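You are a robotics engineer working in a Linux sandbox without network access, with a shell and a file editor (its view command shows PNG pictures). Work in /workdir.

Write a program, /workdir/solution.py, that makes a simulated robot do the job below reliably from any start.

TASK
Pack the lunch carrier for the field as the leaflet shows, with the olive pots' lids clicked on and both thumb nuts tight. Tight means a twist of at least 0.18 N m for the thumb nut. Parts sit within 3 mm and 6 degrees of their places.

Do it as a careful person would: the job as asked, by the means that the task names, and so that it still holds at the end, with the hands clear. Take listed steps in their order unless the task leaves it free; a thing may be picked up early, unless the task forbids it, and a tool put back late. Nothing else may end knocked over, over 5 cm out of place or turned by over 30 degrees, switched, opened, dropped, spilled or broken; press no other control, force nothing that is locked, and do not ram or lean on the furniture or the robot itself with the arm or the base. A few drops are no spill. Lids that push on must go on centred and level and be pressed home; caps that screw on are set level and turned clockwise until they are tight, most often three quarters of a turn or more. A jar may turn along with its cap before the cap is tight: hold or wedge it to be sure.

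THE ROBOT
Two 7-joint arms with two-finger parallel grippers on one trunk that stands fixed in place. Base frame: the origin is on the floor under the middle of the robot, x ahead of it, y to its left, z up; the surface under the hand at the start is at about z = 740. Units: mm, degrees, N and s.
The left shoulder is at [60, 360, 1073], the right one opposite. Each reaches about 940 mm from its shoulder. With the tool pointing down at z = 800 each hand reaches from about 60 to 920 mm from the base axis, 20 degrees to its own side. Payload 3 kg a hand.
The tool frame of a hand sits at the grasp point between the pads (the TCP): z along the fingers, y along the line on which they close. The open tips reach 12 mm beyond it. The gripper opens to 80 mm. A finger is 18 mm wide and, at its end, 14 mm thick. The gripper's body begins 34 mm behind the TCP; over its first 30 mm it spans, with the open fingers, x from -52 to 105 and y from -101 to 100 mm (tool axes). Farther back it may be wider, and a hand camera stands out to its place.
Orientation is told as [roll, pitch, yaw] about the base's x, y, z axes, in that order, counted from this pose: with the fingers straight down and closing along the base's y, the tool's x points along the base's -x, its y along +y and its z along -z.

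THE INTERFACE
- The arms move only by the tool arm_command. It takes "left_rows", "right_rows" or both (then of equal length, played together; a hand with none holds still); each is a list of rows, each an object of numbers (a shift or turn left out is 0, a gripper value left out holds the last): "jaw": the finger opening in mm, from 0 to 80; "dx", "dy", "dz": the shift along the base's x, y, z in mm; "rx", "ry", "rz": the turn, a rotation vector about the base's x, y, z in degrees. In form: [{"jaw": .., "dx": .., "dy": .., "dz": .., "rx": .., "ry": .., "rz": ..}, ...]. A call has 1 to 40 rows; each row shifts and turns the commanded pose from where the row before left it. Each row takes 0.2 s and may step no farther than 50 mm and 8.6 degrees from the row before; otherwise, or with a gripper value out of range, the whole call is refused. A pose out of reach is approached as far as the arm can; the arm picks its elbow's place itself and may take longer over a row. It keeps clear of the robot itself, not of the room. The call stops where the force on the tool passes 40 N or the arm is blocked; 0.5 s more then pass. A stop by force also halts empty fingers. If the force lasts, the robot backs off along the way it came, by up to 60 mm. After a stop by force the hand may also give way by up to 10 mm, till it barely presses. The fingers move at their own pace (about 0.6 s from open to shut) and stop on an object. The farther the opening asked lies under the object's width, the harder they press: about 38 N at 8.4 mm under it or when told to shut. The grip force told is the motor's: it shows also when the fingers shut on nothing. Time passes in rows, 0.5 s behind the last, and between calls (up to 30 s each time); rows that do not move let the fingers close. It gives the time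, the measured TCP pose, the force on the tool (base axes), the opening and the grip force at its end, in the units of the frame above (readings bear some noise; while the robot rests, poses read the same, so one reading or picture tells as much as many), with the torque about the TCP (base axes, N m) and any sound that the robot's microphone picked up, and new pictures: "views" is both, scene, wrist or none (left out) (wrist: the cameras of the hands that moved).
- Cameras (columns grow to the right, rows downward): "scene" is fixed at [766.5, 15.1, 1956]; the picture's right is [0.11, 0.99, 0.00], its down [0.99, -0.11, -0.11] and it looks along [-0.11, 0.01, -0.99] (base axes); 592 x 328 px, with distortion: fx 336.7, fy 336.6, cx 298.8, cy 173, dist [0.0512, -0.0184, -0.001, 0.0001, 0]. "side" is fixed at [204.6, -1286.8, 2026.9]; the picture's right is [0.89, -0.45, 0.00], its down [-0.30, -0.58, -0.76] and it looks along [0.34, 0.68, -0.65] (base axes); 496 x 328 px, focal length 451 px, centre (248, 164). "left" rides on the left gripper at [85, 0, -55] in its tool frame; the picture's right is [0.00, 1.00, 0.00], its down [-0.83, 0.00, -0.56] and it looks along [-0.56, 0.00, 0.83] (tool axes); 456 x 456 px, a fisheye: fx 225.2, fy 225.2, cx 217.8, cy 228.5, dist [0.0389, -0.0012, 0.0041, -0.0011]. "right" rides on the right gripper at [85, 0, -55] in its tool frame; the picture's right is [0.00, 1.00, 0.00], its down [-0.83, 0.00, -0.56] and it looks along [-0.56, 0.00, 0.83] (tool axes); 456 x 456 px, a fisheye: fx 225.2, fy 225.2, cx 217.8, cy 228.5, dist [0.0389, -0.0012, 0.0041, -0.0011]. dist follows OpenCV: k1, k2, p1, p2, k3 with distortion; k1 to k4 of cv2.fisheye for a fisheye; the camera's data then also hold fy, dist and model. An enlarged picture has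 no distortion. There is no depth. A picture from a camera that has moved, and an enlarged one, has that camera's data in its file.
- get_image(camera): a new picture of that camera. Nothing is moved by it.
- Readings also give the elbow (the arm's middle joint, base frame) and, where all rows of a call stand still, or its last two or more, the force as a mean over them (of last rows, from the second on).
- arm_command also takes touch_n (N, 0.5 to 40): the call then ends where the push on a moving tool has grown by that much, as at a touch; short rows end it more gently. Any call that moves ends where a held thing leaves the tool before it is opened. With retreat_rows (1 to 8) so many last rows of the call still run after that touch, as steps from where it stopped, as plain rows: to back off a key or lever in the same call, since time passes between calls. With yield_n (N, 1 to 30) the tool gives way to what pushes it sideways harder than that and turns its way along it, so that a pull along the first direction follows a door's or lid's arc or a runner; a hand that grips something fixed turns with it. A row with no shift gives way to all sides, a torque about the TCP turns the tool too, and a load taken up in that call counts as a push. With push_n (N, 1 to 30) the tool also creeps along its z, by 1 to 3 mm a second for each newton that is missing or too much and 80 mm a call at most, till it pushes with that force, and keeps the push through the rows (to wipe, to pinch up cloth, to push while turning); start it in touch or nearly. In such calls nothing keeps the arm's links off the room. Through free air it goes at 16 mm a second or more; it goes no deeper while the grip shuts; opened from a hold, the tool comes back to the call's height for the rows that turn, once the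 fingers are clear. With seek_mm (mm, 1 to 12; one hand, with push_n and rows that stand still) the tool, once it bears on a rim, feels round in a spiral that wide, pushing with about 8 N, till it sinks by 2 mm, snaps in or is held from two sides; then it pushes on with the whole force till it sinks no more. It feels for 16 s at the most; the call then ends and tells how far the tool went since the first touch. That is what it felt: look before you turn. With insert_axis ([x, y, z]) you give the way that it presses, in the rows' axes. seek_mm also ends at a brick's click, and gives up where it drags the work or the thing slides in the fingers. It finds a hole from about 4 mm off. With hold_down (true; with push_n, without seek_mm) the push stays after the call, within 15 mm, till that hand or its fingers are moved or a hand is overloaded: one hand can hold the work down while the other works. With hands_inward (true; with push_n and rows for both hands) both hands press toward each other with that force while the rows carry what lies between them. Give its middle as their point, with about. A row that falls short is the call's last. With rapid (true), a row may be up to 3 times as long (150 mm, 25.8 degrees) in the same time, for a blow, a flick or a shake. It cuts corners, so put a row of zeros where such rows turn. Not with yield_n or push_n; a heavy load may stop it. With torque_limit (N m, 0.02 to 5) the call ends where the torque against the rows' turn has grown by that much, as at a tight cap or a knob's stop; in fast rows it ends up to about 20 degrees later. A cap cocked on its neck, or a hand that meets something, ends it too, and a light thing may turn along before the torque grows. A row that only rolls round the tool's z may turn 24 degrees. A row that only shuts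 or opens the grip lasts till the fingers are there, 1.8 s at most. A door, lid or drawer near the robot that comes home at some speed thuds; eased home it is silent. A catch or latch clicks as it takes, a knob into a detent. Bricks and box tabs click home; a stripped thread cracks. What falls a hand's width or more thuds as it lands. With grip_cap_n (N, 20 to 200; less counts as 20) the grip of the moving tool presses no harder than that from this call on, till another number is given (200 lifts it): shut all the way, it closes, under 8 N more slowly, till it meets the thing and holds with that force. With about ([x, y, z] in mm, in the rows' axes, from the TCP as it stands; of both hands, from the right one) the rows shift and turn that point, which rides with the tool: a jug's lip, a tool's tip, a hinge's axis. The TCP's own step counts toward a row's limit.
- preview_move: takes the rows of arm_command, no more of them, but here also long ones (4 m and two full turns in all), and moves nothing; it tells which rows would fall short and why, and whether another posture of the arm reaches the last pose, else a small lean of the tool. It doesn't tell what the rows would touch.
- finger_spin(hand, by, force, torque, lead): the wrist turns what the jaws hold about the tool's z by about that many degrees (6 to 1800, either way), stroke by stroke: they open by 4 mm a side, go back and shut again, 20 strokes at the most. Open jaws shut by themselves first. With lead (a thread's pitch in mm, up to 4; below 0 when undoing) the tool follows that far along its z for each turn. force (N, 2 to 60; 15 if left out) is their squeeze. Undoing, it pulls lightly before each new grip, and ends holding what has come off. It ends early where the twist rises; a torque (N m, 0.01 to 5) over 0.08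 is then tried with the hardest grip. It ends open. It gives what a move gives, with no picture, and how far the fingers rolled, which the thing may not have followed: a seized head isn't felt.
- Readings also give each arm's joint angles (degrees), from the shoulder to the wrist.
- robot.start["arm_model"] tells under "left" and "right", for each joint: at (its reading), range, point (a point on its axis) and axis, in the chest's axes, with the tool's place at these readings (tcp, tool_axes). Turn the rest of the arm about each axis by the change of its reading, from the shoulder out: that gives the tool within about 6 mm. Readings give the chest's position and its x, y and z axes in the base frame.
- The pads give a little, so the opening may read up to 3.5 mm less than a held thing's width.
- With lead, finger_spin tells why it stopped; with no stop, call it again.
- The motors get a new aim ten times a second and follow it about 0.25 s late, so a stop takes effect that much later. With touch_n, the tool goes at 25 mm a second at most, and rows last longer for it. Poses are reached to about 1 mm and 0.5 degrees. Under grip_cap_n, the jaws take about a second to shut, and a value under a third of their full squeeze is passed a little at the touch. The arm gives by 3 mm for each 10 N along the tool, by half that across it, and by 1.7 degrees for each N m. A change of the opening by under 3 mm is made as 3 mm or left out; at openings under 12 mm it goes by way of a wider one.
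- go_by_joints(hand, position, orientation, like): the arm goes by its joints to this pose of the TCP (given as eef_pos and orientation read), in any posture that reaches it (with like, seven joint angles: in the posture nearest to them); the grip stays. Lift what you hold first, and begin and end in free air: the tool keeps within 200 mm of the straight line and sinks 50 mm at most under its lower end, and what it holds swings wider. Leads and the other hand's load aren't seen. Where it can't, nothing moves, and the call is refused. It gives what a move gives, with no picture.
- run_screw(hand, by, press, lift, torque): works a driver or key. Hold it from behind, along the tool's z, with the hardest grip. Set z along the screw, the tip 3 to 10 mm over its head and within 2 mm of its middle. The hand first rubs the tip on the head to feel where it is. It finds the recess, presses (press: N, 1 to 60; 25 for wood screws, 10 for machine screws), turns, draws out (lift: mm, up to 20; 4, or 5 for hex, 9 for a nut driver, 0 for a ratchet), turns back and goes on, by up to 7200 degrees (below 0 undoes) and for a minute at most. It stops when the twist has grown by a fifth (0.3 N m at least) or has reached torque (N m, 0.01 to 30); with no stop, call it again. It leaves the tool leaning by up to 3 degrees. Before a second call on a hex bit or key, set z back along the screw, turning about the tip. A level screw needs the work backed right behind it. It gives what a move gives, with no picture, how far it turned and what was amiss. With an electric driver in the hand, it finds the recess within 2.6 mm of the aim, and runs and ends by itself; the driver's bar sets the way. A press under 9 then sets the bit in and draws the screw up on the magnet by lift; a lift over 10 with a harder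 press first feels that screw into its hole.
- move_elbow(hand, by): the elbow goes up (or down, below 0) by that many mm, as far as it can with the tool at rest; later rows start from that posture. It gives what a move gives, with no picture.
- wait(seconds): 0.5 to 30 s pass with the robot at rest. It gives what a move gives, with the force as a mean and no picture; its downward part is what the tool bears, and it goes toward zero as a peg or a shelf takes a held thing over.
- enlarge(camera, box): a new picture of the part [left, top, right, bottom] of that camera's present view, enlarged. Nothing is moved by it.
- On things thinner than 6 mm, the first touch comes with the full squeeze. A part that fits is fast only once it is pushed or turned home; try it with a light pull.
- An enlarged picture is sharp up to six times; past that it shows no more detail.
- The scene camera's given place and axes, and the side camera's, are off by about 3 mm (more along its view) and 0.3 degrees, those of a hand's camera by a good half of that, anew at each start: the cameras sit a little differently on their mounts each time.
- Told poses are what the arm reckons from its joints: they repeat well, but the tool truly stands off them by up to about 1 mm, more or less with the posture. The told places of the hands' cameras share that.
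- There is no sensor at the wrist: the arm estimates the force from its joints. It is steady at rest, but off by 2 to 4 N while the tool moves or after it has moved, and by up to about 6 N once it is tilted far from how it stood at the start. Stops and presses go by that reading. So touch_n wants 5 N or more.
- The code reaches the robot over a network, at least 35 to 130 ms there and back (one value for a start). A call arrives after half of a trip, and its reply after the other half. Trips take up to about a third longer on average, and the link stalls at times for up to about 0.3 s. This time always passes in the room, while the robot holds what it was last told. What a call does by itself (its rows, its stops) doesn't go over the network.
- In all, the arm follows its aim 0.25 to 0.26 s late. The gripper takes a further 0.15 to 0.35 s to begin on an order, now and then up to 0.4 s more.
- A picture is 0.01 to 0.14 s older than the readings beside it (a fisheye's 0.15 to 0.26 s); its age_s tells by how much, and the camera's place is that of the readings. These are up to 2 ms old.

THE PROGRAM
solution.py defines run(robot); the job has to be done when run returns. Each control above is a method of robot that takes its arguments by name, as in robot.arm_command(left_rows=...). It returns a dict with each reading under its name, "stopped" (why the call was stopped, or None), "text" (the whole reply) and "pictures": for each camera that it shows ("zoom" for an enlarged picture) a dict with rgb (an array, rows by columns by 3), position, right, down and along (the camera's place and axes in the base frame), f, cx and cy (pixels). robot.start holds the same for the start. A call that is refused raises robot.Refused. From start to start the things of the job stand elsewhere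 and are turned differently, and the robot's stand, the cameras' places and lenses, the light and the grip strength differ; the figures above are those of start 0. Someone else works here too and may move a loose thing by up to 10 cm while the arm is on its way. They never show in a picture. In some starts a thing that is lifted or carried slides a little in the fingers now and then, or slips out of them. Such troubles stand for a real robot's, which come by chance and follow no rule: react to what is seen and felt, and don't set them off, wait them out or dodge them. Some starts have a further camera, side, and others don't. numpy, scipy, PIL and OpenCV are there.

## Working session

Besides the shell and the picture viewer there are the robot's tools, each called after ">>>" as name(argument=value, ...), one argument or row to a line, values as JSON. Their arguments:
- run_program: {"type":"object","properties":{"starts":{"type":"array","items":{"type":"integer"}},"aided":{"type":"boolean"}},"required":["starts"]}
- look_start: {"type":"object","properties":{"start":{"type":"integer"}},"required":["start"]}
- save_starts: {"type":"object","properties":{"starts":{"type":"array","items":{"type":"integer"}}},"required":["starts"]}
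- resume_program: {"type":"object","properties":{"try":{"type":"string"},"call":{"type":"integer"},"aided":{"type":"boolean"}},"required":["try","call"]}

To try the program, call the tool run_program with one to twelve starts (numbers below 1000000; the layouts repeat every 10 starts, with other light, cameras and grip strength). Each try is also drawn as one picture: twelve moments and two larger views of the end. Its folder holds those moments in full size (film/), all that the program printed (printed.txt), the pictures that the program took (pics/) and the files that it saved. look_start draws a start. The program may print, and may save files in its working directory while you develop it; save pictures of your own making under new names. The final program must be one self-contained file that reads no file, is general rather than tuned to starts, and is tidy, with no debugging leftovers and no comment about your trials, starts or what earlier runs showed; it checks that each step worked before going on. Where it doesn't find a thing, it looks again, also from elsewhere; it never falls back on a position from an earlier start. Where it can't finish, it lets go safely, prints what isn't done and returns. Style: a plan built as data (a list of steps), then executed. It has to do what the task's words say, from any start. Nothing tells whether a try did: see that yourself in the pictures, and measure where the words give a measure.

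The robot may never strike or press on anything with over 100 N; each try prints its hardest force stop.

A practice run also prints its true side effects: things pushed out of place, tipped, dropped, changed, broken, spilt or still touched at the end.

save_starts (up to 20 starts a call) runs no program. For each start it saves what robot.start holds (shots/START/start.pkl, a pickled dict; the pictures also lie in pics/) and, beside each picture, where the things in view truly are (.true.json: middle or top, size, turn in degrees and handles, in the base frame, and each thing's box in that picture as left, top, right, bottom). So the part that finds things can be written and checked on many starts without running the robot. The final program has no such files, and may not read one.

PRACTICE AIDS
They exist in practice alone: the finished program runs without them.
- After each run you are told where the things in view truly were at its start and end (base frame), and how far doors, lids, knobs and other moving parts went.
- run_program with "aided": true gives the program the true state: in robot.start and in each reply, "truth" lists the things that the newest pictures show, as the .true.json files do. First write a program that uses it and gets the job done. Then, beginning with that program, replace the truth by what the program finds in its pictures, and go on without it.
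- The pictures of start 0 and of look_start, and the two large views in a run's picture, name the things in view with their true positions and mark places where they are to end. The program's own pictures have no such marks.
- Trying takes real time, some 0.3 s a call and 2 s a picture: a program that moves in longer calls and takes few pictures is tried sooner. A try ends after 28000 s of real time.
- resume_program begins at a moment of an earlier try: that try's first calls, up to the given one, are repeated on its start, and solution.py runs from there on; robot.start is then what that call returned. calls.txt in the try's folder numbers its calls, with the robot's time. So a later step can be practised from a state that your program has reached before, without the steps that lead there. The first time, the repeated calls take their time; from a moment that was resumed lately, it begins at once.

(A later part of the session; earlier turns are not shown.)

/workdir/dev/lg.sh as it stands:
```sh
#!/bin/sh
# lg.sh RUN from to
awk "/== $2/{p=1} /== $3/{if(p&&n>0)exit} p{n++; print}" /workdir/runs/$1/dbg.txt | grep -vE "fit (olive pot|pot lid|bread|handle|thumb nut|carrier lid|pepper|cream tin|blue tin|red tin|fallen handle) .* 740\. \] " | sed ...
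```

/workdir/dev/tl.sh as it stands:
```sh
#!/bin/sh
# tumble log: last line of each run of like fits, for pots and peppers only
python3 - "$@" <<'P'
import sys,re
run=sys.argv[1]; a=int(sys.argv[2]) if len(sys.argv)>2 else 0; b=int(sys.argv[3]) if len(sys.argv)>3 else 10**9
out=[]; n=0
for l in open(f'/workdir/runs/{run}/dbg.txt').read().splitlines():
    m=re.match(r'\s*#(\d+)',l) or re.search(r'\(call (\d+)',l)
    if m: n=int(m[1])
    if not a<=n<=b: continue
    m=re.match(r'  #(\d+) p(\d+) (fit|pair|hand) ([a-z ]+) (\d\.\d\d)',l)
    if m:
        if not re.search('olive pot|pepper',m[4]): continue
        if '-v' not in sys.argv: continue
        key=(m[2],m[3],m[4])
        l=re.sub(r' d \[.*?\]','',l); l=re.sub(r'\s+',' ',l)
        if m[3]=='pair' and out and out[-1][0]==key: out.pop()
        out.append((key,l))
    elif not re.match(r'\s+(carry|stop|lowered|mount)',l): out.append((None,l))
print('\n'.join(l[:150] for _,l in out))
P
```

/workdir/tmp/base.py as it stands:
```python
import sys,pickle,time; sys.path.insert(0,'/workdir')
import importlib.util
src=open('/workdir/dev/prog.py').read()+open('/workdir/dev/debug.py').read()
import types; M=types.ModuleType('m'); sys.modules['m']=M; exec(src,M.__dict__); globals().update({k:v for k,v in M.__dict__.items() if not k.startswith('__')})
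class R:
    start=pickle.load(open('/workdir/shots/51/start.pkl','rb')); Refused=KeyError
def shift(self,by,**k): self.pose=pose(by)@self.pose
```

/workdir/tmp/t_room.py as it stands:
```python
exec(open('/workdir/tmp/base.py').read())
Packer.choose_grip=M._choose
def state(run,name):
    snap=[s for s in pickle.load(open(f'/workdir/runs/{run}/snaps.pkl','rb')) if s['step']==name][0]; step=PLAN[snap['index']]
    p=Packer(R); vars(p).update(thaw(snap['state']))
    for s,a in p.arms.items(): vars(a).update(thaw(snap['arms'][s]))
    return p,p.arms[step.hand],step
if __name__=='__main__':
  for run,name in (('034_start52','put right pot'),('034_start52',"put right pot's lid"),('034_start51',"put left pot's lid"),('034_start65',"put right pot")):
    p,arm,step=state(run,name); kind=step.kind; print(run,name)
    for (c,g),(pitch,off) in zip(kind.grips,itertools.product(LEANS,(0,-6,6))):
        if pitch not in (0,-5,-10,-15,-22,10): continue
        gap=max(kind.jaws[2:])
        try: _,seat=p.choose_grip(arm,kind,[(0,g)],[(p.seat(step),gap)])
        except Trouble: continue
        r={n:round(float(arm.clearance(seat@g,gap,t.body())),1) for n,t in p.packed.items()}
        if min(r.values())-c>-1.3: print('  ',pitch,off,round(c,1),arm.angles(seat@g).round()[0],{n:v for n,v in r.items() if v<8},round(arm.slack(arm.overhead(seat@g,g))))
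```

>>> run_program(
  starts=[50,51,52,53,54,55,56,57],
  aided=true,
)

```text
start 50: the program ran to its end; ended at 1686 s after 750 calls; force stops 0; side effects: none; picture: runs/051_start50/film.png
truly, at the start (base frame, mm): carrier frame middle [810.0, 20.0, 835.0], turned -90.0 degrees; red lunch tin middle [911.0, 245.0, 767.0], turned -75.0 degrees; stuffed pepper middle [596.0, 341.0, 759.0], turned -81.0 degrees; stuffed pepper middle [594.0, 273.0, 759.0], turned -66.0 degrees; stuffed pepper middle [615.0, 200.0, 759.0], turned -50.0 degrees; stuffed pepper middle [697.0, 73.0, 759.0], turned -11.0 degrees; blue lunch tin middle [819.0, -183.0, 767.0], turned -94.0 degrees; olive pot middle [623.0, -159.0, 754.0], turned -91.0 degrees; olive pot middle [705.0, -142.0, 754.0], turned -98.0 degrees; cream lunch tin middle [784.0, 453.0, 767.0], turned 1.0 degrees; sesame bread ring middle [639.0, -29.0, 752.0], turned -78.0 degrees; carrier lid middle [821.0, -373.0, 751.0], turned -99.0 degrees; carrier handle middle [741.0, 219.0, 761.0], turned -64.0 degrees; olive pot lid middle [605.0, -294.0, 745.0], turned -93.0 degrees; olive pot lid middle [688.0, -289.0, 745.0], turned -112.0 degrees; thumb nut middle [607.0, -391.0, 746.0], turned -78.0 degrees
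truly, at the end (base frame, mm): carrier frame middle [768.0, 1.0, 835.0], turned -81.0 degrees; red lunch tin middle [768.0, 1.0, 772.0], turned -82.0 degrees; stuffed pepper middle [737.0, 24.0, 771.0], turned -98.0 degrees; stuffed pepper middle [789.0, 30.0, 771.0], turned -67.0 degrees; stuffed pepper middle [745.0, -29.0, 771.0], turned 146.0 degrees; stuffed pepper middle [797.0, -22.0, 771.0], turned -14.0 degrees; blue lunch tin middle [768.0, 2.0, 822.0], turned -82.0 degrees; olive pot middle [764.0, 34.0, 816.0], turned -82.0 degrees; olive pot middle [773.0, -28.0, 816.0], turned 170.0 degrees; cream lunch tin middle [784.0, 453.0, 767.0], turned 1.0 degrees; sesame bread ring middle [639.0, -29.0, 752.0], turned -78.0 degrees; carrier lid middle [821.0, -373.0, 751.0], turned -99.0 degrees; carrier handle middle [741.0, 219.0, 761.0], turned -64.0 degrees; olive pot lid middle [605.0, -294.0, 745.0], turned -93.0 degrees; olive pot lid middle [688.0, -289.0, 745.0], turned -112.0 degrees; thumb nut middle [607.0, -391.0, 746.0], turned -78.0 degrees
 pepper: INJ
put far left pepper: the pepper has been moved
put left pot: INJ
put right pot: INJ
put right pot: something is in the way
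Traceback (most recent call last):
SystemError: stopped as asked
calls 750 real 1718 clock None

start 51: the program ran to its end; ended at 722 s after 324 calls; force stops 0; side effects: none; picture: runs/051_start51/film.png
truly, at the start (base frame, mm): carrier frame middle [792.0, 19.0, 835.0], turned -90.0 degrees; red lunch tin middle [891.0, 228.0, 767.0], turned -90.0 degrees; stuffed pepper middle [709.0, 301.0, 759.0], turned -55.0 degrees; stuffed pepper middle [635.0, 285.0, 759.0], turned -104.0 degrees; stuffed pepper middle [582.0, 211.0, 759.0], turned -40.0 degrees; stuffed pepper middle [634.0, 97.0, 759.0], turned -32.0 degrees; blue lunch tin middle [819.0, -190.0, 767.0], turned -90.0 degrees; olive pot middle [635.0, -177.0, 754.0], turned -87.0 degrees; olive pot middle [704.0, -181.0, 754.0], turned -94.0 degrees; cream lunch tin middle [806.0, 446.0, 767.0], turned 20.0 degrees; sesame bread ring middle [646.0, -71.0, 752.0], turned -86.0 degrees; carrier lid middle [854.0, -396.0, 751.0], turned -79.0 degrees; carrier handle middle [700.0, 140.0, 761.0], turned -90.0 degrees; olive pot lid middle [611.0, -271.0, 745.0], turned -55.0 degrees; olive pot lid middle [703.0, -259.0, 745.0], turned -94.0 degrees; thumb nut middle [607.0, -344.0, 746.0], turned -110.0 degrees
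truly, at the end (base frame, mm): carrier frame middle [761.0, 2.0, 835.0], turned -89.0 degrees; red lunch tin middle [760.0, 1.0, 772.0], turned -89.0 degrees; stuffed pepper middle [709.0, 301.0, 759.0], turned -55.0 degrees; stuffed pepper middle [635.0, 285.0, 759.0], turned -104.0 degrees; stuffed pepper middle [637.0, 60.0, 763.0], turned -42.0 degrees; stuffed pepper middle [786.0, -24.0, 771.0], turned -35.0 degrees; blue lunch tin middle [819.0, -190.0, 767.0], turned -90.0 degrees; olive pot middle [635.0, -177.0, 754.0], turned -87.0 degrees; olive pot middle [704.0, -181.0, 754.0], turned -94.0 degrees; cream lunch tin middle [806.0, 446.0, 767.0], turned 20.0 degrees; sesame bread ring middle [646.0, -71.0, 752.0], turned -86.0 degrees; carrier lid middle [854.0, -396.0, 751.0], turned -79.0 degrees; carrier handle middle [700.0, 140.0, 761.0], turned -90.0 degrees; olive pot lid middle [611.0, -271.0, 745.0], turned -55.0 degrees; olive pot lid middle [703.0, -259.0, 745.0], turned -94.0 degrees; thumb nut middle [607.0, -344.0, 746.0], turned -110.0 degrees
r
put far left pepper: the fingers haven't got the pepper
gave up on: put far left pepper
Not done: put far left pepper; put near right pepper; put near left pepper; put blue tin; put left pot; put ri
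calls 324 real 628 clock 721.7

start 52: the program ran to its end; ended at 2995 s after 1395 calls; force stops 0; side effects: none; picture: runs/051_start52/film.png
truly, at the start (base frame, mm): carrier frame middle [810.0, 20.0, 835.0], turned -90.0 degrees; red lunch tin middle [852.0, 233.0, 767.0], turned -81.0 degrees; stuffed pepper middle [609.0, 353.0, 759.0], turned -105.0 degrees; stuffed pepper middle [620.0, 273.0, 759.0], turned -85.0 degrees; stuffed pepper middle [611.0, 205.0, 759.0], turned -53.0 degrees; stuffed pepper middle [591.0, 97.0, 759.0], turned -62.0 degrees; blue lunch tin middle [821.0, -187.0, 767.0], turned -95.0 degrees; olive pot middle [598.0, -140.0, 754.0], turned -92.0 degrees; olive pot middle [667.0, -187.0, 754.0], turned -102.0 degrees; cream lunch tin middle [800.0, 452.0, 767.0], turned 24.0 degrees; sesame bread ring middle [618.0, -17.0, 752.0], turned -77.0 degrees; carrier lid middle [832.0, -388.0, 751.0], turned -102.0 degrees; carrier handle middle [710.0, 165.0, 761.0], turned -95.0 degrees; olive pot lid middle [585.0, -273.0, 745.0], turned -94.0 degrees; olive pot lid middle [667.0, -280.0, 745.0], turned -76.0 degrees; thumb nut middle [614.0, -369.0, 746.0], turned -107.0 degrees
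truly, at the end (base frame, mm): carrier frame middle [764.0, 3.0, 835.0], turned -88.0 degrees; red lunch tin middle [763.0, 2.0, 772.0], turned -88.0 degrees; stuffed pepper middle [609.0, 353.0, 759.0], turned -105.0 degrees; stuffed pepper middle [788.0, 29.0, 771.0], turned -98.0 degrees; stuffed pepper middle [682.0, 359.0, 760.0], turned 45.0 degrees; stuffed pepper middle [790.0, -22.0, 771.0], turned -61.0 degrees; blue lunch tin middle [821.0, -187.0, 767.0], turned -95.0 degrees; olive pot middle [598.0, -140.0, 754.0], turned -92.0 degrees; olive pot middle [667.0, -187.0, 754.0], turned -102.0 degrees; cream lunch tin middle [800.0, 452.0, 767.0], turned 24.0 degrees; sesame bread ring middle [618.0, -17.0, 752.0], turned -77.0 degrees; carrier lid middle [832.0, -388.0, 751.0], turned -102.0 degrees; carrier handle middle [710.0, 165.0, 761.0], turned -95.0 degrees; olive pot lid middle [585.0, -273.0, 745.0], turned -94.0 degrees; olive pot lid middle [667.0, -280.0, 745.0], turned -76.0 degrees; thumb nut middle [614.0, -369.0, 746.0], turned -107.0 degrees
near right pepper: the pepper doesn't stay in its place
gave up on: put near right pepper
Not done: put near right pepper; put near left pepper; put blue tin; put left pot; put right pot; put left pot
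calls 1395 real 2567 clock 2994.5

start 53: the program ran to its end; ended at 4067 s after 1538 calls; force stops 0; side effects: lc pot1 on the floor; picture: runs/051_start53/film.png
truly, at the start (base frame, mm): carrier frame middle [810.0, 20.0, 835.0], turned -90.0 degrees; red lunch tin middle [816.0, 222.0, 767.0], turned -88.0 degrees; stuffed pepper middle [666.0, 391.0, 759.0], turned -69.0 degrees; stuffed pepper middle [604.0, 282.0, 759.0], turned -31.0 degrees; stuffed pepper middle [696.0, 285.0, 759.0], turned -55.0 degrees; stuffed pepper middle [610.0, 135.0, 759.0], turned -61.0 degrees; blue lunch tin middle [819.0, -182.0, 767.0], turned -88.0 degrees; olive pot middle [620.0, -208.0, 754.0], turned -96.0 degrees; olive pot middle [697.0, -189.0, 754.0], turned -96.0 degrees; cream lunch tin middle [815.0, 455.0, 767.0], turned 8.0 degrees; sesame bread ring middle [658.0, -61.0, 752.0], turned -60.0 degrees; carrier lid middle [838.0, -392.0, 751.0], turned -87.0 degrees; carrier handle middle [683.0, 135.0, 761.0], turned -95.0 degrees; olive pot lid middle [603.0, -310.0, 745.0], turned -98.0 degrees; olive pot lid middle [684.0, -292.0, 745.0], turned -83.0 degrees; thumb nut middle [637.0, -426.0, 746.0], turned -122.0 degrees
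truly, at the end (base frame, mm): carrier frame middle [762.0, 1.0, 835.0], turned -89.0 degrees; red lunch tin middle [761.0, 1.0, 772.0], turned -89.0 degrees; stuffed pepper middle [735.0, 26.0, 771.0], turned 65.0 degrees; stuffed pepper middle [786.0, 29.0, 771.0], turned -46.0 degrees; stuffed pepper middle [735.0, -25.0, 771.0], turned 110.0 degrees; stuffed pepper middle [787.0, -24.0, 771.0], turned -65.0 degrees; blue lunch tin middle [762.0, 2.0, 822.0], turned -90.0 degrees; olive pot middle [760.0, 33.0, 816.0], turned -80.0 degrees; olive pot middle [-39.0, 259.0, 14.0], turned -33.0 degrees; cream lunch tin middle [815.0, 455.0, 767.0], turned 8.0 degrees; sesame bread ring middle [635.0, -101.0, 752.0], turned -61.0 degrees; carrier lid middle [838.0, -392.0, 751.0], turned -87.0 degrees; carrier handle middle [683.0, 136.0, 761.0], turned -96.0 degrees; olive pot lid middle [603.0, -310.0, 745.0], turned -98.0 degrees; olive pot lid middle [684.0, -292.0, 745.0], turned -83.0 degrees; thumb nut middle [637.0, -426.0, 746.0], turned -122.0 degrees
e pot is to be found
put right pot: no olive pot is to be found
gave up on: put right pot
Not done: put right pot; put left pot's lid; press left pot's lid; put right pot's lid; press right pot's lid;
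calls 1538 real 4468 clock 4067.2

start 54: the program ran to its end; ended at 3035 s after 1186 calls; force stops 0; side effects: lc pot1 on the floor; picture: runs/051_start54/film.png
truly, at the start (base frame, mm): carrier frame middle [811.0, 20.0, 835.0], turned -92.0 degrees; red lunch tin middle [803.0, 230.0, 767.0], turned -89.0 degrees; stuffed pepper middle [644.0, 360.0, 759.0], turned -63.0 degrees; stuffed pepper middle [606.0, 291.0, 759.0], turned -78.0 degrees; stuffed pepper middle [624.0, 222.0, 759.0], turned -23.0 degrees; stuffed pepper middle [606.0, 144.0, 759.0], turned -30.0 degrees; blue lunch tin middle [819.0, -191.0, 767.0], turned -88.0 degrees; olive pot middle [601.0, -173.0, 754.0], turned -62.0 degrees; olive pot middle [700.0, -204.0, 754.0], turned -83.0 degrees; cream lunch tin middle [797.0, 435.0, 767.0], turned -16.0 degrees; sesame bread ring middle [654.0, -45.0, 752.0], turned -117.0 degrees; carrier lid middle [819.0, -373.0, 751.0], turned -88.0 degrees; carrier handle middle [687.0, 176.0, 761.0], turned -93.0 degrees; olive pot lid middle [592.0, -314.0, 745.0], turned -94.0 degrees; olive pot lid middle [703.0, -291.0, 745.0], turned -93.0 degrees; thumb nut middle [715.0, -421.0, 746.0], turned -88.0 degrees
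truly, at the end (base frame, mm): carrier frame middle [762.0, 2.0, 835.0], turned -90.0 degrees; red lunch tin middle [761.0, 1.0, 772.0], turned -91.0 degrees; stuffed pepper middle [736.0, 27.0, 771.0], turned -89.0 degrees; stuffed pepper middle [734.0, -24.0, 771.0], turned -99.0 degrees; stuffed pepper middle [788.0, 27.0, 771.0], turned -34.0 degrees; stuffed pepper middle [788.0, -25.0, 771.0], turned -36.0 degrees; blue lunch tin middle [762.0, 2.0, 822.0], turned -90.0 degrees; olive pot middle [763.0, 34.0, 816.0], turned -53.0 degrees; olive pot middle [941.0, -2023.0, 24.0], turned 46.0 degrees; cream lunch tin middle [797.0, 435.0, 767.0], turned -16.0 degrees; sesame bread ring middle [627.0, -62.0, 752.0], turned -103.0 degrees; carrier lid middle [819.0, -373.0, 751.0], turned -88.0 degrees; carrier handle middle [687.0, 176.0, 761.0], turned -93.0 degrees; olive pot lid middle [592.0, -314.0, 745.0], turned -94.0 degrees; olive pot lid middle [703.0, -291.0, 745.0], turned -93.0 degrees; thumb nut middle [715.0, -421.0, 746.0], turned -88.0 degrees
e pot is to be found
put right pot: no olive pot is to be found
gave up on: put right pot
Not done: put right pot; put left pot's lid; press left pot's lid; put right pot's lid; press right pot's lid;
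calls 1186 real 3420 clock 3035.4

start 55: the program ran to its end; ended at 1479 s after 719 calls; force stops 0; side effects: none; picture: runs/051_start55/film.png
truly, at the start (base frame, mm): carrier frame middle [810.0, 20.0, 835.0], turned -90.0 degrees; red lunch tin middle [846.0, 258.0, 767.0], turned -85.0 degrees; stuffed pepper middle [630.0, 368.0, 759.0], turned -96.0 degrees; stuffed pepper middle [600.0, 299.0, 759.0], turned -102.0 degrees; stuffed pepper middle [692.0, 299.0, 759.0], turned -72.0 degrees; stuffed pepper middle [630.0, 137.0, 759.0], turned -48.0 degrees; blue lunch tin middle [848.0, -185.0, 767.0], turned -88.0 degrees; olive pot middle [631.0, -198.0, 754.0], turned -91.0 degrees; olive pot middle [732.0, -204.0, 754.0], turned -107.0 degrees; cream lunch tin middle [789.0, 454.0, 767.0], turned 10.0 degrees; sesame bread ring middle [660.0, -50.0, 752.0], turned -105.0 degrees; carrier lid middle [802.0, -393.0, 751.0], turned -89.0 degrees; carrier handle middle [700.0, 131.0, 761.0], turned -81.0 degrees; olive pot lid middle [599.0, -290.0, 745.0], turned -99.0 degrees; olive pot lid middle [688.0, -298.0, 745.0], turned -89.0 degrees; thumb nut middle [635.0, -412.0, 746.0], turned -109.0 degrees
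truly, at the end (base frame, mm): carrier frame middle [763.0, 3.0, 835.0], turned -88.0 degrees; red lunch tin middle [762.0, 3.0, 772.0], turned -88.0 degrees; stuffed pepper middle [737.0, 28.0, 771.0], turned -132.0 degrees; stuffed pepper middle [738.0, -24.0, 771.0], turned -125.0 degrees; stuffed pepper middle [789.0, 29.0, 771.0], turned -90.0 degrees; stuffed pepper middle [790.0, -23.0, 771.0], turned -57.0 degrees; blue lunch tin middle [762.0, 3.0, 822.0], turned -88.0 degrees; olive pot middle [763.0, -29.0, 816.0], turned 66.0 degrees; olive pot middle [762.0, 35.0, 816.0], turned -16.0 degrees; cream lunch tin middle [789.0, 454.0, 767.0], turned 10.0 degrees; sesame bread ring middle [637.0, -88.0, 752.0], turned -104.0 degrees; carrier lid middle [802.0, -393.0, 751.0], turned -89.0 degrees; carrier handle middle [732.0, 202.0, 761.0], turned 0.0 degrees; olive pot lid middle [599.0, -290.0, 745.0], turned -99.0 degrees; olive pot lid middle [688.0, -298.0, 745.0], turned -89.0 degrees; thumb nut middle [635.0, -412.0, 746.0], turned -109.0 degrees
lue tin: the blue tin doesn't go into its seat
put blue tin: the blue tin doesn't go into its seat
put left pot: INJ
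put right pot: INJ
Traceback (most recent call last):
SystemError: stopped as asked
calls 719 real 1469 clock None

start 56: the program ran to its end; ended at 1027 s after 475 calls; force stops 0; side effects: none; picture: runs/051_start56/film.png
truly, at the start (base frame, mm): carrier frame middle [810.0, 20.0, 835.0], turned -90.0 degrees; red lunch tin middle [823.0, 232.0, 767.0], turned -88.0 degrees; stuffed pepper middle [689.0, 281.0, 759.0], turned -82.0 degrees; stuffed pepper middle [598.0, 270.0, 759.0], turned -71.0 degrees; stuffed pepper middle [592.0, 199.0, 759.0], turned -43.0 degrees; stuffed pepper middle [601.0, 98.0, 759.0], turned -9.0 degrees; blue lunch tin middle [851.0, -192.0, 767.0], turned -89.0 degrees; olive pot middle [604.0, -209.0, 754.0], turned -86.0 degrees; olive pot middle [700.0, -206.0, 754.0], turned -87.0 degrees; cream lunch tin middle [859.0, 417.0, 767.0], turned 3.0 degrees; sesame bread ring middle [634.0, -65.0, 752.0], turned -72.0 degrees; carrier lid middle [824.0, -415.0, 751.0], turned -99.0 degrees; carrier handle middle [699.0, 127.0, 761.0], turned -78.0 degrees; olive pot lid middle [615.0, -280.0, 745.0], turned -90.0 degrees; olive pot lid middle [704.0, -290.0, 745.0], turned -83.0 degrees; thumb nut middle [696.0, -414.0, 746.0], turned -97.0 degrees
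truly, at the end (base frame, mm): carrier frame middle [762.0, 2.0, 835.0], turned -88.0 degrees; red lunch tin middle [761.0, 2.0, 772.0], turned -88.0 degrees; stuffed pepper middle [787.0, 29.0, 771.0], turned -101.0 degrees; stuffed pepper middle [629.0, 72.0, 760.0], turned -44.0 degrees; stuffed pepper middle [649.0, 359.0, 759.0], turned 80.0 degrees; stuffed pepper middle [788.0, -23.0, 771.0], turned -15.0 degrees; blue lunch tin middle [851.0, -192.0, 767.0], turned -89.0 degrees; olive pot middle [604.0, -209.0, 754.0], turned -86.0 degrees; olive pot middle [700.0, -206.0, 754.0], turned -87.0 degrees; cream lunch tin middle [859.0, 417.0, 767.0], turned 3.0 degrees; sesame bread ring middle [634.0, -65.0, 752.0], turned -72.0 degrees; carrier lid middle [824.0, -415.0, 751.0], turned -99.0 degrees; carrier handle middle [718.0, 191.0, 761.0], turned -135.0 degrees; olive pot lid middle [615.0, -280.0, 745.0], turned -90.0 degrees; olive pot lid middle [704.0, -290.0, 745.0], turned -83.0 degrees; thumb nut middle [696.0, -414.0, 746.0], turned -97.0 degrees
t near right pepper: the fingers haven't got the pepper
gave up on: put near right pepper
Not done: put near right pepper; put near left pepper; put blue tin; put left pot; put right pot; put left pot
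calls 475 real 896 clock 1027.5

start 57: the program ran to its end; ended at 1005 s after 432 calls; force stops 0; side effects: none; picture: runs/051_start57/film.png
truly, at the start (base frame, mm): carrier frame middle [810.0, 20.0, 835.0], turned -90.0 degrees; red lunch tin middle [826.0, 219.0, 767.0], turned -89.0 degrees; stuffed pepper middle [625.0, 384.0, 759.0], turned -108.0 degrees; stuffed pepper middle [616.0, 295.0, 759.0], turned -65.0 degrees; stuffed pepper middle [632.0, 211.0, 759.0], turned -38.0 degrees; stuffed pepper middle [588.0, 98.0, 759.0], turned -7.0 degrees; blue lunch tin middle [830.0, -180.0, 767.0], turned -90.0 degrees; olive pot middle [626.0, -202.0, 754.0], turned -94.0 degrees; olive pot middle [700.0, -191.0, 754.0], turned -84.0 degrees; cream lunch tin middle [836.0, 402.0, 767.0], turned -6.0 degrees; sesame bread ring middle [617.0, -82.0, 752.0], turned -108.0 degrees; carrier lid middle [819.0, -391.0, 751.0], turned -98.0 degrees; carrier handle middle [700.0, 151.0, 761.0], turned -89.0 degrees; olive pot lid middle [620.0, -291.0, 745.0], turned -92.0 degrees; olive pot lid middle [700.0, -280.0, 745.0], turned -90.0 degrees; thumb nut middle [654.0, -414.0, 746.0], turned -87.0 degrees
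truly, at the end (base frame, mm): carrier frame middle [763.0, 3.0, 835.0], turned -88.0 degrees; red lunch tin middle [762.0, 3.0, 772.0], turned -88.0 degrees; stuffed pepper middle [625.0, 384.0, 759.0], turned -108.0 degrees; stuffed pepper middle [645.0, 14.0, 763.0], turned -71.0 degrees; stuffed pepper middle [789.0, -23.0, 771.0], turned -50.0 degrees; stuffed pepper middle [691.0, 342.0, 759.0], turned -12.0 degrees; blue lunch tin middle [830.0, -180.0, 767.0], turned -90.0 degrees; olive pot middle [626.0, -202.0, 754.0], turned -94.0 degrees; olive pot middle [700.0, -191.0, 754.0], turned -84.0 degrees; cream lunch tin middle [836.0, 402.0, 767.0], turned -6.0 degrees; sesame bread ring middle [617.0, -82.0, 752.0], turned -108.0 degrees; carrier lid middle [819.0, -391.0, 751.0], turned -98.0 degrees; carrier handle middle [700.0, 151.0, 761.0], turned -89.0 degrees; olive pot lid middle [620.0, -291.0, 745.0], turned -92.0 degrees; olive pot lid middle [700.0, -280.0, 745.0], turned -90.0 degrees; thumb nut middle [654.0, -414.0, 746.0], turned -87.0 degrees
r
put far left pepper: the fingers haven't got the pepper
gave up on: put far left pepper
Not done: put far left pepper; put near right pepper; put near left pepper; put blue tin; put left pot; put ri
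calls 432 real 954 clock 1005.2
```

```bash
cd /workdir; for s in 51 56 57; do echo == $s; dev/tl.sh 051_start$s | tail -n +8 | tail -22; done
```

```text
== 51
  #222 new [('patch pepper', 637, 61)] gone [('makeshift0 pepper', 634, 59)]
  #230 MATCH p73 leaning pepper 0.52 [635.5  59.6 740. ] yaw -128 tilt 0 cpu 5 | err [0.5 0.6 7. ] yaw -44.0 tilt 50
  grip makeshift0 pepper [([-73.0, -0.0, 0.0], 9.2)]
put far left pepper: the fingers haven't got the pepper
  #243 new [('pepper', 631, 54)] gone [('makeshift0 pepper', 635, 60)]
  #251 MATCH p79 leaning pepper 0.55 [636.2  60.  740. ] yaw -128 tilt 0 cpu 5 | err [0.2 1.  7. ] yaw -43.0 tilt 50
  grip makeshift0 pepper [([-73.0, -0.0, -0.0], 9.2)]
put far left pepper: the fingers haven't got the pepper
  #263 new [('patch pepper', 637, 61)] gone [('makeshift0 pepper', 636, 60)]
  #271 MATCH p85 leaning pepper 0.53 [636.7  60.2 740. ] yaw -127 tilt 0 cpu 5 | err [0.7 1.2 7. ] yaw -43.0 tilt 50
  grip makeshift0 pepper [([-72.0, -0.0, -0.0], 10.1)]
put far left pepper: the fingers haven't got the pepper
  #286 new [('pepper', 632, 55)] gone [('makeshift0 pepper', 637, 60)]
  #294 MATCH p91 leaning pepper 0.54 [636.7  60.3 740. ] yaw -127 tilt 0 cpu 5 | err [0.7 0.3 7. ] yaw -43.0 tilt 50
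  grip makeshift0 pepper [([-72.0, -0.0, 0.0], 10.5)]
put far left pepper: the fingers haven't got the pepper
  #307 new [('patch pepper', 638, 62)] gone [('makeshift0 pepper', 637, 60)]
  #315 MATCH p97 leaning pepper 0.54 [636.7  60.3 740. ] yaw -127 tilt 0 cpu 5 | err [0.7 0.3 7. ] yaw -42.0 tilt 50
  grip makeshift0 pepper [([-72.0, -0.0, 0.0], 10.6)]
put far left pepper: the fingers haven't got the pepper
gave up on: put far left pepper
Not done: put far left pepper; put near right pepper; put near left pepper; put blue tin; put left pot; put right pot; put left pot's lid; press left 
== 56
  #369 new [('patch pepper', 624, 72)] gone [('makeshift0 pepper', 624, 71)]
  #377 MATCH p106 fallen pepper 0.43 [624.3  71.1 740. ] yaw -128 tilt 0 cpu 6 | err [0.3 1.1 9. ] yaw -40.0 tilt 89
  grip makeshift0 pepper [([-73.0, -0.0, 0.0], 21.3)]
put near right pepper: the fingers haven't got the pepper
  #392 new [('patch pepper', 623, 74)] gone [('makeshift0 pepper', 624, 71)]
  #400 MATCH p112 fallen pepper 0.42 [624.9  71.4 740. ] yaw -129 tilt 0 cpu 5 | err [-0.1  0.4  9. ] yaw -40.0 tilt 89
  grip makeshift0 pepper [([-74.0, -0.0, 0.0], 20.9)]
put near right pepper: the fingers haven't got the pepper
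  #415 new [('patch pepper', 623, 75)] gone [('makeshift0 pepper', 625, 71)]
  #423 MATCH p118 fallen pepper 0.43 [625.5  72.  740. ] yaw -129 tilt 0 cpu 5 | err [0.5 1.  9. ] yaw -40.0 tilt 89
  grip makeshift0 pepper [([-74.0, -0.0, 0.0], 19.9)]
put near right pepper: the fingers haven't got the pepper
  #435 new [('patch pepper', 625, 73)] gone [('makeshift0 pepper', 626, 72)]
  #443 MATCH p124 fallen pepper 0.41 [626.7  72.3 740. ] yaw -130 tilt 0 cpu 5 | err [0.7 0.3 9. ] yaw -41.0 tilt 89
  grip makeshift0 pepper [([-70.0, -0.0, 0.0], 23.0)]
put near right pepper: the fingers haven't got the pepper
  #458 new [('patch pepper', 627, 73)] gone [('makeshift0 pepper', 627, 72)]
  #466 MATCH p130 fallen pepper 0.44 [628.1  72.3 740. ] yaw -131 tilt 0 cpu 5 | err [0.1 0.3 9. ] yaw -42.0 tilt 89
  grip makeshift0 pepper [([-71.0, -0.0, 0.0], 22.1)]
put near right pepper: the fingers haven't got the pepper
gave up on: put near right pepper
Not done: put near right pepper; put near left pepper; put blue tin; put left pot; put right pot; put left pot's lid; press left pot's lid; put right 
== 57
  #326 new [('pepper', 653, 24)] gone [('makeshift0 pepper', 650, 18)]
  #334 MATCH p105 leaning pepper 0.52 [648.9  17.4 740. ] yaw 52 tilt 0 cpu 5 | err [-0.1 -0.6 12. ] yaw -71.0 tilt 50
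  grip makeshift0 pepper [([-43.0, -0.0, 0.0], 9.6)]
put far left pepper: the fingers haven't got the pepper
  #346 new [('pepper', 652, 23)] gone [('makeshift0 pepper', 649, 17)]
  #354 MATCH p111 leaning pepper 0.54 [648.2  16.5 740. ] yaw 52 tilt 0 cpu 5 | err [ 0.2 -0.5 12. ] yaw -71.0 tilt 50
  grip makeshift0 pepper [([-43.0, -0.0, -0.0], 9.6)]
put far left pepper: the fingers haven't got the pepper
  #366 new [('pepper', 652, 22)] gone [('makeshift0 pepper', 648, 17)]
  #374 MATCH p117 leaning pepper 0.52 [647.3  15.6 740. ] yaw 52 tilt 0 cpu 5 | err [-0.7 -0.4 12. ] yaw -71.0 tilt 50
  grip makeshift0 pepper [([-43.0, -0.0, 0.0], 9.6)]
put far left pepper: the fingers haven't got the pepper
  #389 new [('pepper', 651, 21)] gone [('makeshift0 pepper', 647, 16)]
  #397 MATCH p123 leaning pepper 0.54 [646.7  14.9 740. ] yaw 52 tilt 0 cpu 6 | err [-0.3 -1.1 12. ] yaw -71.0 tilt 50
  grip makeshift0 pepper [([-43.0, 0.0, 0.0], 9.7)]
put far left pepper: the fingers haven't got the pepper
  #412 new [('pepper', 650, 20)] gone [('makeshift0 pepper', 647, 15)]
  #420 MATCH p129 leaning pepper 0.54 [645.9  14.2 740. ] yaw 52 tilt 0 cpu 6 | err [-0.1 -0.8 12. ] yaw -71.0 tilt 50
  grip makeshift0 pepper [([-43.0, -0.0, 0.0], 9.8)]
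put far left pepper: the fingers haven't got the pepper
gave up on: put far left pepper
Not done: put far left pepper; put near right pepper; put near left pepper; put blue tin; put left pot; put right pot; put left pot's lid; press left 
```

```bash
cd /workdir && cat dev/tx.py | head -20; for s in 51 56 57; do grep -n "finger_gap" runs/051_start$s/texts.txt | grep left | awk '{print $NF}' | uniq | tail -12 | tr '\n' ' '; echo; done; dev/tl.sh 051_start51 | sed -n 1,30p
```

```text
"""tx.py RUN side from to"""
import re,sys
run,h,a,b=sys.argv[1:5]
for x in re.split(r'\n(?=#\d+ )',open(f'/workdir/runs/{run}/texts.txt').read()):
    n=int(x.split()[0][1:]); g=lambda k:(re.search(h+'_'+k+r': (.*)',x) or [0,''])[1]
    if int(a)<=n<=int(b):
        c=re.sub(r"'[dr][xyz]': -?0(\.0)?[,}] ?|'|_rows|arm_command|[{}]","",x.split('\n')[0]).replace(h+': ','')
        print(c[:70],'|',g('eef_pos'),g('wrist_force'),g('finger_gap'),'STOP' if 'stopped' in x else '')
44.3 55.1 43.9 54.7 43.6 55.4 43.6 54.7 43.6 55.4 43.9 54.7 
44.4 55.2 44.2 55.4 44.2 55.2 44.2 55.2 43.8 54.8 43.8 54.8 
44.2 55.1 43.9 54.8 44.2 55.1 44.2 55.1 44.2 55.1 44.2 55.1 
== survey  (call 0)
  #4 new [('olive pot', 634, -175), ('carrier lid', 853, -393), ('thumb nut', 673, -346), ('olive pot', 703, -178), ('pot lid', 702, -256), ('pot lid'
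  #6 new [('handle', 697, 145), ('frame', 790, 23), ('pepper', 632, 103), ('bread', 644, -68)] gone []
  #9 new [('pepper', 633, 283), ('pepper', 709, 299), ('cream tin', 805, 443), ('red tin', 890, 225), ('pepper', 580, 209)] gone []
== calibrate right stud (call 15)
== calibrate left stud (call 37)
== put red tin (call 60)
  grip red tin [([-113.0, -0.0, 0.0], 15.1), ([-113.0, -0.0, 0.0], 36.0)]
== slide red tin (call 92)
  grip red tin [([-113.0, -0.0, 0.0], 15.5)]
== put far right pepper (call 111)
  grip pepper [([-44.0, -15.0, 0.0], 5.8), ([-40.0, -15.0, -0.0], 28.4)]
== put far left pepper (call 138)
  #142 new [] gone [('pepper', 633, 284)]
  grip pepper [([-129.0, 15.0, 0.0], 3.8), ([-120.0, 15.0, 0.0], 39.0)]
  INJECT pepper 8 16 [625.  46. 818.] [([633.0, 58.0, 763.0], 50)]
put far left pepper: INJ
  #162 new [('patch pepper', 638, 59)] gone []
  #165 new [('pepper', 633, 285)] gone []
  #177 MATCH p55 leaning pepper 0.55 [633.8  58.8 740. ] yaw -129 tilt 0 cpu 5 | err [0.8 0.8 7. ] yaw -44.0 tilt 50
  #181 new [('pepper', 629, 53)] gone [('leaning pepper', 634, 59)]
  #189 MATCH p61 leaning pepper 0.54 [633.8  58.7 740. ] yaw -129 tilt 0 cpu 5 | err [0.8 0.7 7. ] yaw -44.0 tilt 50
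  grip makeshift0 pepper [([-69.0, -0.0, 0.0], 15.1)]
put far left pepper: the fingers haven't got the pepper
  #202 new [('pepper', 629, 54)] gone [('makeshift0 pepper', 634, 59)]
  #210 MATCH p67 leaning pepper 0.55 [634.3  59.  740. ] yaw -129 tilt 0 cpu 6 | err [0.3 1.  7. ] yaw -44.0 tilt 50
  grip makeshift0 pepper [([-69.0, -0.0, 0.0], 14.9)]
put far left pepper: the fingers haven't got the pepper
  #222 new [('patch pepper', 637, 61)] gone [('makeshift0 pepper', 634, 59)]
  #230 MATCH p73 leaning pepper 0.52 [635.5  59.6 740. ] yaw -128 tilt 0 cpu 5 | err [0.5 0.6 7. ] yaw -44.0 tilt 50
```

```bash
cd /workdir && dev/tl.sh 051_start52 | sed -n 8,70p
```

```text
  grip red tin [([-113.0, -0.0, 0.0], 15.1), ([-104.0, -0.0, 0.0], 37.8)]
== slide red tin (call 94)
  grip red tin [([-113.0, -0.0, 0.0], 14.3)]
== put far right pepper (call 113)
  grip pepper [([-43.0, -15.0, -0.0], 5.8), ([-40.0, -15.0, -0.0], 24.5)]
put far right pepper: the pepper has been moved
  #132 new [('pepper', 570, 48)] gone [('pepper', 591, 96)]
  #144 MATCH p49 pepper 0.52 [570.3  48.3 740. ] yaw 0 tilt 0 cpu 5 | err [-0.7  0.3  0. ] yaw -62.0 tilt 0
  grip pepper [([-43.0, -15.0, -0.0], 5.8), ([-45.0, -15.0, 0.0], 25.2)]
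== put far left pepper (call 166)
  grip pepper [([52.0, -15.0, -0.0], 3.8), ([60.0, -15.0, 0.0], 28.4)]
  INJECT pepper 4 16 [617. 135. 818.] [([613.0, 129.0, 763.0], 50)]
put far left pepper: INJ
  #192 new [('patch pepper', 609, 126)] gone []
  #195 new [('pepper', 614, 130)] gone [('patch pepper', 609, 126)]
  #209 MATCH p67 leaning pepper 0.56 [612.2 128.8 740. ] yaw 59 tilt 0 cpu 5 | err [-0.8 -0.2 10. ] yaw -49.0 tilt 50
  grip leaning pepper [([-121.0, -17.0, 0.0], 27.2)]
  grip leaning pepper [([-135.0, 33.0, -0.0], 2.4)]
  grip pepper [([-128.0, 15.0, 0.0], 3.8), ([-115.0, 15.0, 0.0], 23.7)]
== put near right pepper (call 255)
  #259 new [('pepper', 682, 349)] gone [('leaning pepper', 682, 347)]
  #267 MATCH p78 pepper 0.51 [681.8 348.3 740. ] yaw 0 tilt 0 cpu 5 | err [-0.2  0.3  0. ] yaw -72.0 tilt 0
  grip pepper [([47.0, 15.0, -0.0], 2.6), ([75.0, 15.0, 0.0], 10.2)]
  INJECT pepper 6 22 [667. 234. 837.] [([693.0, 242.0, 763.0], 50)]
put near right pepper: INJ
  #293 new [('patch pepper', 689, 244)] gone []
  #305 MATCH p89 leaning pepper 0.51 [692.1 243.3 740. ] yaw -65 tilt 0 cpu 5 | err [-0.9  1.3 11. ] yaw -119.0 tilt 50
  #309 new [('patch pepper', 690, 245)] gone [('leaning pepper', 692, 243)]
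  #317 MATCH p95 leaning pepper 0.50 [692.2 243.2 740. ] yaw -65 tilt 0 cpu 5 | err [-0.8  1.2 11. ] yaw -119.0 tilt 50
  grip makeshift0 pepper [([-55.0, -0.0, 0.0], 16.3)]
  grip makeshift0 pepper [([-45.0, -0.0, 0.0], 12.0)]
  #335 new [('pepper', 698, 355)] gone [('makeshift0 pepper', 694, 359)]
  #343 MATCH p100 leaning pepper 0.55 [692.6 360.  740. ] yaw -45 tilt 0 cpu 5 | err [-0.4  1.  12. ] yaw -102.0 tilt 50
  grip makeshift0 pepper [([-45.0, -0.0, -0.0], 12.0)]
  grip makeshift0 pepper [([-45.0, -0.0, 0.0], 12.0)]
  #363 new [('pepper', 686, 353)] gone [('makeshift0 pepper', 682, 359)]
  #371 MATCH p105 leaning pepper 0.55 [681.7 358.6 740. ] yaw -45 tilt 0 cpu 5 | err [-0.3  0.6 12. ] yaw -102.0 tilt 50
  grip makeshift0 pepper [([-45.0, -0.0, 0.0], 12.0)]
  grip makeshift0 pepper [([-45.0, -0.0, 0.0], 12.0)]
  #391 new [('patch pepper', 679, 362)] gone [('makeshift0 pepper', 682, 359)]
  #399 MATCH p110 leaning pepper 0.56 [680.9 359.8 740. ] yaw -44 tilt 0 cpu 5 | err [-0.1  0.8 12. ] yaw -101.0 tilt 50
  grip makeshift0 pepper [([-44.0, -0.0, 0.0], 12.0)]
  grip makeshift0 pepper [([-45.0, -0.0, 0.0], 12.0)]
  #418 new [('pepper', 687, 354)] gone [('makeshift0 pepper', 682, 359)]
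  #426 MATCH p115 leaning pepper 0.56 [682.5 359.9 740. ] yaw -45 tilt 0 cpu 6 | err [-0.5  0.9 12. ] yaw -101.0 tilt 50
  grip makeshift0 pepper [([-45.0, -0.0, 0.0], 12.0)]
  grip makeshift0 pepper [([-45.0, -0.0, 0.0], 12.0)]
  #444 new [('patch pepper', 679, 361)] gone [('makeshift0 pepper', 682, 359)]
  #452 MATCH p120 leaning pepper 0.54 [681.2 359.7 740. ] yaw -44 tilt 0 cpu 5 | err [-0.8  0.7 12. ] yaw -101.0 tilt 50
  grip makeshift0 pepper [([-44.0, -0.0, 0.0], 12.0)]
  grip makeshift0 pepper [([-45.0, -0.0, 0.0], 12.0)]
put near right pepper: the pepper doesn't stay in its place
  #471 new [('pepper', 687, 355)] gone [('makeshift0 pepper', 682, 359)]
  #479 MATCH p126 leaning pepper 0.56 [681.9 359.4 740. ] yaw -45 tilt 0 cpu 5 | err [-0.1  0.4 12. ] yaw -102.0 tilt 50
  grip makeshift0 pepper [([-45.0, -0.0, 0.0], 12.0)]
  grip makeshift0 pepper [([-45.0, -0.0, 0.0], 12.0)]
  #499 new [('patch pepper', 678, 361)] gone [('makeshift0 pepper', 682, 359)]
  #507 MATCH p131 leaning pepper 0.54 [680.4 359.8 740. ] yaw -45 tilt 0 cpu 5 | err [-0.6  0.8 12. ] yaw -101.0 tilt 50
  grip makeshift0 pepper [([-45.0, 0.0, -0.0], 12.0)]
  grip makeshift0 pepper [([-45.0, -0.0, 0.0], 12.0)]
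  #526 new [('patch pepper', 680, 362)] gone [('makeshift0 pepper', 682, 359)]
  #534 MATCH p136 leaning pepper 0.54 [681.3 359.7 740. ] yaw -45 tilt 0 cpu 6 | err [-0.7  0.7 12. ] yaw -102.0 tilt 50
  grip makeshift0 pepper [([-45.0, 0.0, -0.0], 12.0)]
```

```bash
cd /workdir && dev/lg.sh 051_start55 "put blue tin" "put left pot" | cut -c1-190 | head -70; grep -n "makeshift\|MAKESHIFTS" dev/*.py tmp/t_room.py | grep -v prog.py
```

```text
== put blue tin (call 339)
 #342 p88 fit stud 0.56 at [760. 81. 740.] yaw -88.7 d [-0.42 0.16]
 #344 p89 fit stud 0.55 at [763.7 -77.1 740. ] yaw -88.7 d [-0.32 0.23]
 grip blue tin [([114.0, -0.0, -0.0], 15.1), ([115.0, -0.0, 0.0], 13.7)]
 carry blue tin cpu 0.0 18 18 208 208 208 208 208 208 208 208
 stop: 14 touch [[703.6, -23.4, 925.3]] [[-1.2, 0.7, 0.5]]
 lowered: left 82.0 side [-0.21 0.2 ] F [-1.2 0.7 0.5] gap 4.6
 stop: 8 touch [[703.7, -23.5, 924.7]] [[-0.9, 1.7, -2.5]]
 lowered: left 81.4 side [0.4 0.2] F [-0.9 1.7 -2.5] gap 4.6
 stop: 6 touch [[703.6, -23.4, 925.5]] [[-3.0, 1.7, 0.3]]
 lowered: left 82.3 side [-0.9 -0.1] F [-3. 1.7 0.3] gap 4.6
 stop: 7 touch [[703.5, -22.8, 926.4]] [[-1.8, -0.1, -0.5]]
 lowered: left 83.4 side [ 0.8 -0.1] F [-1.8 -0.1 -0.5] gap 4.6
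 stop: 7 touch [[703.8, -24.4, 925.8]] [[-1.3, 0.7, -1.0]]
 lowered: left 82.5 side [0.3 0.6] F [-1.3 0.7 -1. ] gap 4.6
 stop: 8 touch [[704.2, -23.0, 925.9]] [[-1.1, 1.7, 0.7]]
 lowered: left 82.5 side [-0.3 -0.2] F [-1.1 1.7 0.7] gap 4.6
 stop: 7 touch [[702.4, -23.8, 926.6]] [[0.2, 0.5, -1.4]]
 lowered: left 82.9 side [-0.1 0.2] F [ 0.2 0.5 -1.4] gap 4.6
 stop: 8 touch [[705.1, -24.1, 927.1]] [[-2.6, 2.0, 0.9]]
 lowered: left 84.2 side [-0.6 0.7] F [-2.6 2. 0.9] gap 4.6
 stop: 8 touch [[703.0, -21.9, 927.2]] [[-1.2, 1.1, -0.4]]
 lowered: left 83.6 side [-0. -0.6] F [-1.2 1.1 -0.4] gap 4.6
 stop: 8 touch [[703.0, -24.9, 845.2]] [[-1.6, 0.7, 1.8]]
 lowered: left 1.8 side [-0.14 0.48] F [-1.6 0.7 1.8] gap 4.6
 stop: 7 touch [[706.1, -22.7, 846.2]] [[-0.8, -1.7, -0.1]]
 lowered: left 2.6 side [0.1 0.1] F [-0.8 -1.7 -0.1] gap 4.6
put blue tin: the blue tin doesn't go into its seat
 grip blue tin [([68.0, -0.0, 0.0], 49.3)]
 carry blue tin cpu 0.0 208 208 208 208 208 208 208 208 208 77 77
 stop: 11 touch [[589.5, 128.8, 788.7]] [[-1.3, 0.3, 1.1]]
 lowered: left 0.7 side [0.09 0.4 ] F [-1.3 0.3 1.1] gap 4.8
 #417 p93 fit stud 0.54 at [760.2 81.8 740. ] yaw -88.6 d [-0.88 0.19]
 #419 p94 fit stud 0.54 at [767.2 -76.3 740. ] yaw -88.6 d [-0.67 3.47]
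 grip blue tin [([116.0, -0.0, 0.0], 15.1), ([69.0, -0.0, 0.0], 50.6)]
 carry blue tin cpu 0.0 77 77 77 77 77 77 77 77 77 77 208 208 208
 stop: 14 touch [[706.0, -24.0, 926.3]] [[-1.2, 0.9, 0.6]]
 lowered: left 83.2 side [0.09 0.1 ] F [-1.2 0.9 0.6] gap 4.6
 stop: 8 touch [[705.6, -24.2, 925.8]] [[-2.0, 1.1, -0.5]]
 lowered: left 82.6 side [-0.4 -0.1] F [-2. 1.1 -0.5] gap 4.6
 stop: 8 touch [[707.2, -23.7, 927.3]] [[-2.2, 0.6, -0.8]]
 lowered: left 83.8 side [-0.2 0.2] F [-2.2 0.6 -0.8] gap 4.6
 stop: 8 touch [[705.6, -23.5, 926.5]] [[-1.5, 1.6, 1.5]]
 lowered: left 83.6 side [-0. -0.2] F [-1.5 1.6 1.5] gap 4.6
 stop: 7 touch [[705.8, -24.8, 926.4]] [[1.1, 1.7, -0.6]]
 lowered: left 83.1 side [-0.5 0.3] F [ 1.1 1.7 -0.6] gap 4.6
 stop: 8 touch [[707.0, -23.2, 926.8]] [[-2.4, 0.2, -1.8]]
 lowered: left 83.7 side [-0.3 -0.2] F [-2.4 0.2 -1.8] gap 4.6
 stop: 8 touch [[705.2, -24.4, 926.5]] [[-1.8, 1.8, -2.0]]
 lowered: left 83.3 side [ 0.2 -0.4] F [-1.8 1.8 -2. ] gap 4.6
 stop: 9 touch [[707.0, -24.3, 925.6]] [[-0.5, 0.3, -1.2]]
 lowered: left 82.6 side [-0.9 0.7] F [-0.5 0.3 -1.2] gap 4.6
 stop: 8 touch [[705.4, -22.8, 926.4]] [[-1.9, 0.8, -0.5]]
 lowered: left 83.4 side [-0.4 -0.5] F [-1.9 0.8 -0.5] gap 4.6
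 stop: 10 touch [[704.8, -25.4, 922.2]] [[-0.2, 1.9, -1.1]]
 lowered: left 79.0 side [-0.81 1. ] F [-0.2 1.9 -1.1] gap 4.6
 stop: 4 touch [[708.2, -23.7, 928.7]] [[-1.6, 0.9, 0.6]]
 lowered: left 85.5 side [0.1 0.1] F [-1.6 0.9 0.6] gap 4.6
put blue tin: the blue tin doesn't go into its seat
 grip blue tin [([68.0, -0.0, 0.0], 50.1)]
 carry blue tin cpu 0.0 208 208 208 208 208 208 208 208 208 77 77
 stop: 11 touch [[589.9, 128.5, 788.9]] [[-1.5, 1.9, 1.9]]
 lowered: left 1.2 side [0.39 0.1 ] F [-1.5 1.9 1.9] gap 4.6
 #489 p98 fit stud 0.55 at [760.9 81.3 740. ] yaw -87.5 d [0.4 0.72]
 #491 p99 fit stud 0.52 at [765.3 -76.6 740. ] yaw -87.5 d [ 0.38 -1.92]
 grip blue tin [([115.0, -0.0, 0.0], 15.1), ([67.0, -0.0, 0.0], 50.0)]
 carry blue tin cpu 0.0 77 77 77 77 77 77 77 77 77 77 208 208 208
 stop: 12 touch [[705.0, -23.6, 843.5]] [[-1.6, 0.0, 2.6]]
 lowered: left 0.3 side [ 0.55 -0.52] F [-1.6 0. 2.6] gap 4.8
 #519 p103 fit blue tin 0.85 at [762.6 2.9 795. ] yaw -88.4 d [-0.55 -0.47] | err [ 0.6 -0.1 0. ] yaw -88.0 tilt 0
dev/debug.py:32:    for a in MAKESHIFTS:
dev/debug.py:33:        if k in MAKESHIFTS[a]: return f"makeshift{MAKESHIFTS[a].index(k)} " + label(a)
dev/debug.py:71:        if x[0] == "Kind": return [k for k in KINDS + (STUD,) + FALLEN + PATCHES + tuple(sum(MAKESHIFTS.values(), [])) if label(k) == x[1]][0]
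```

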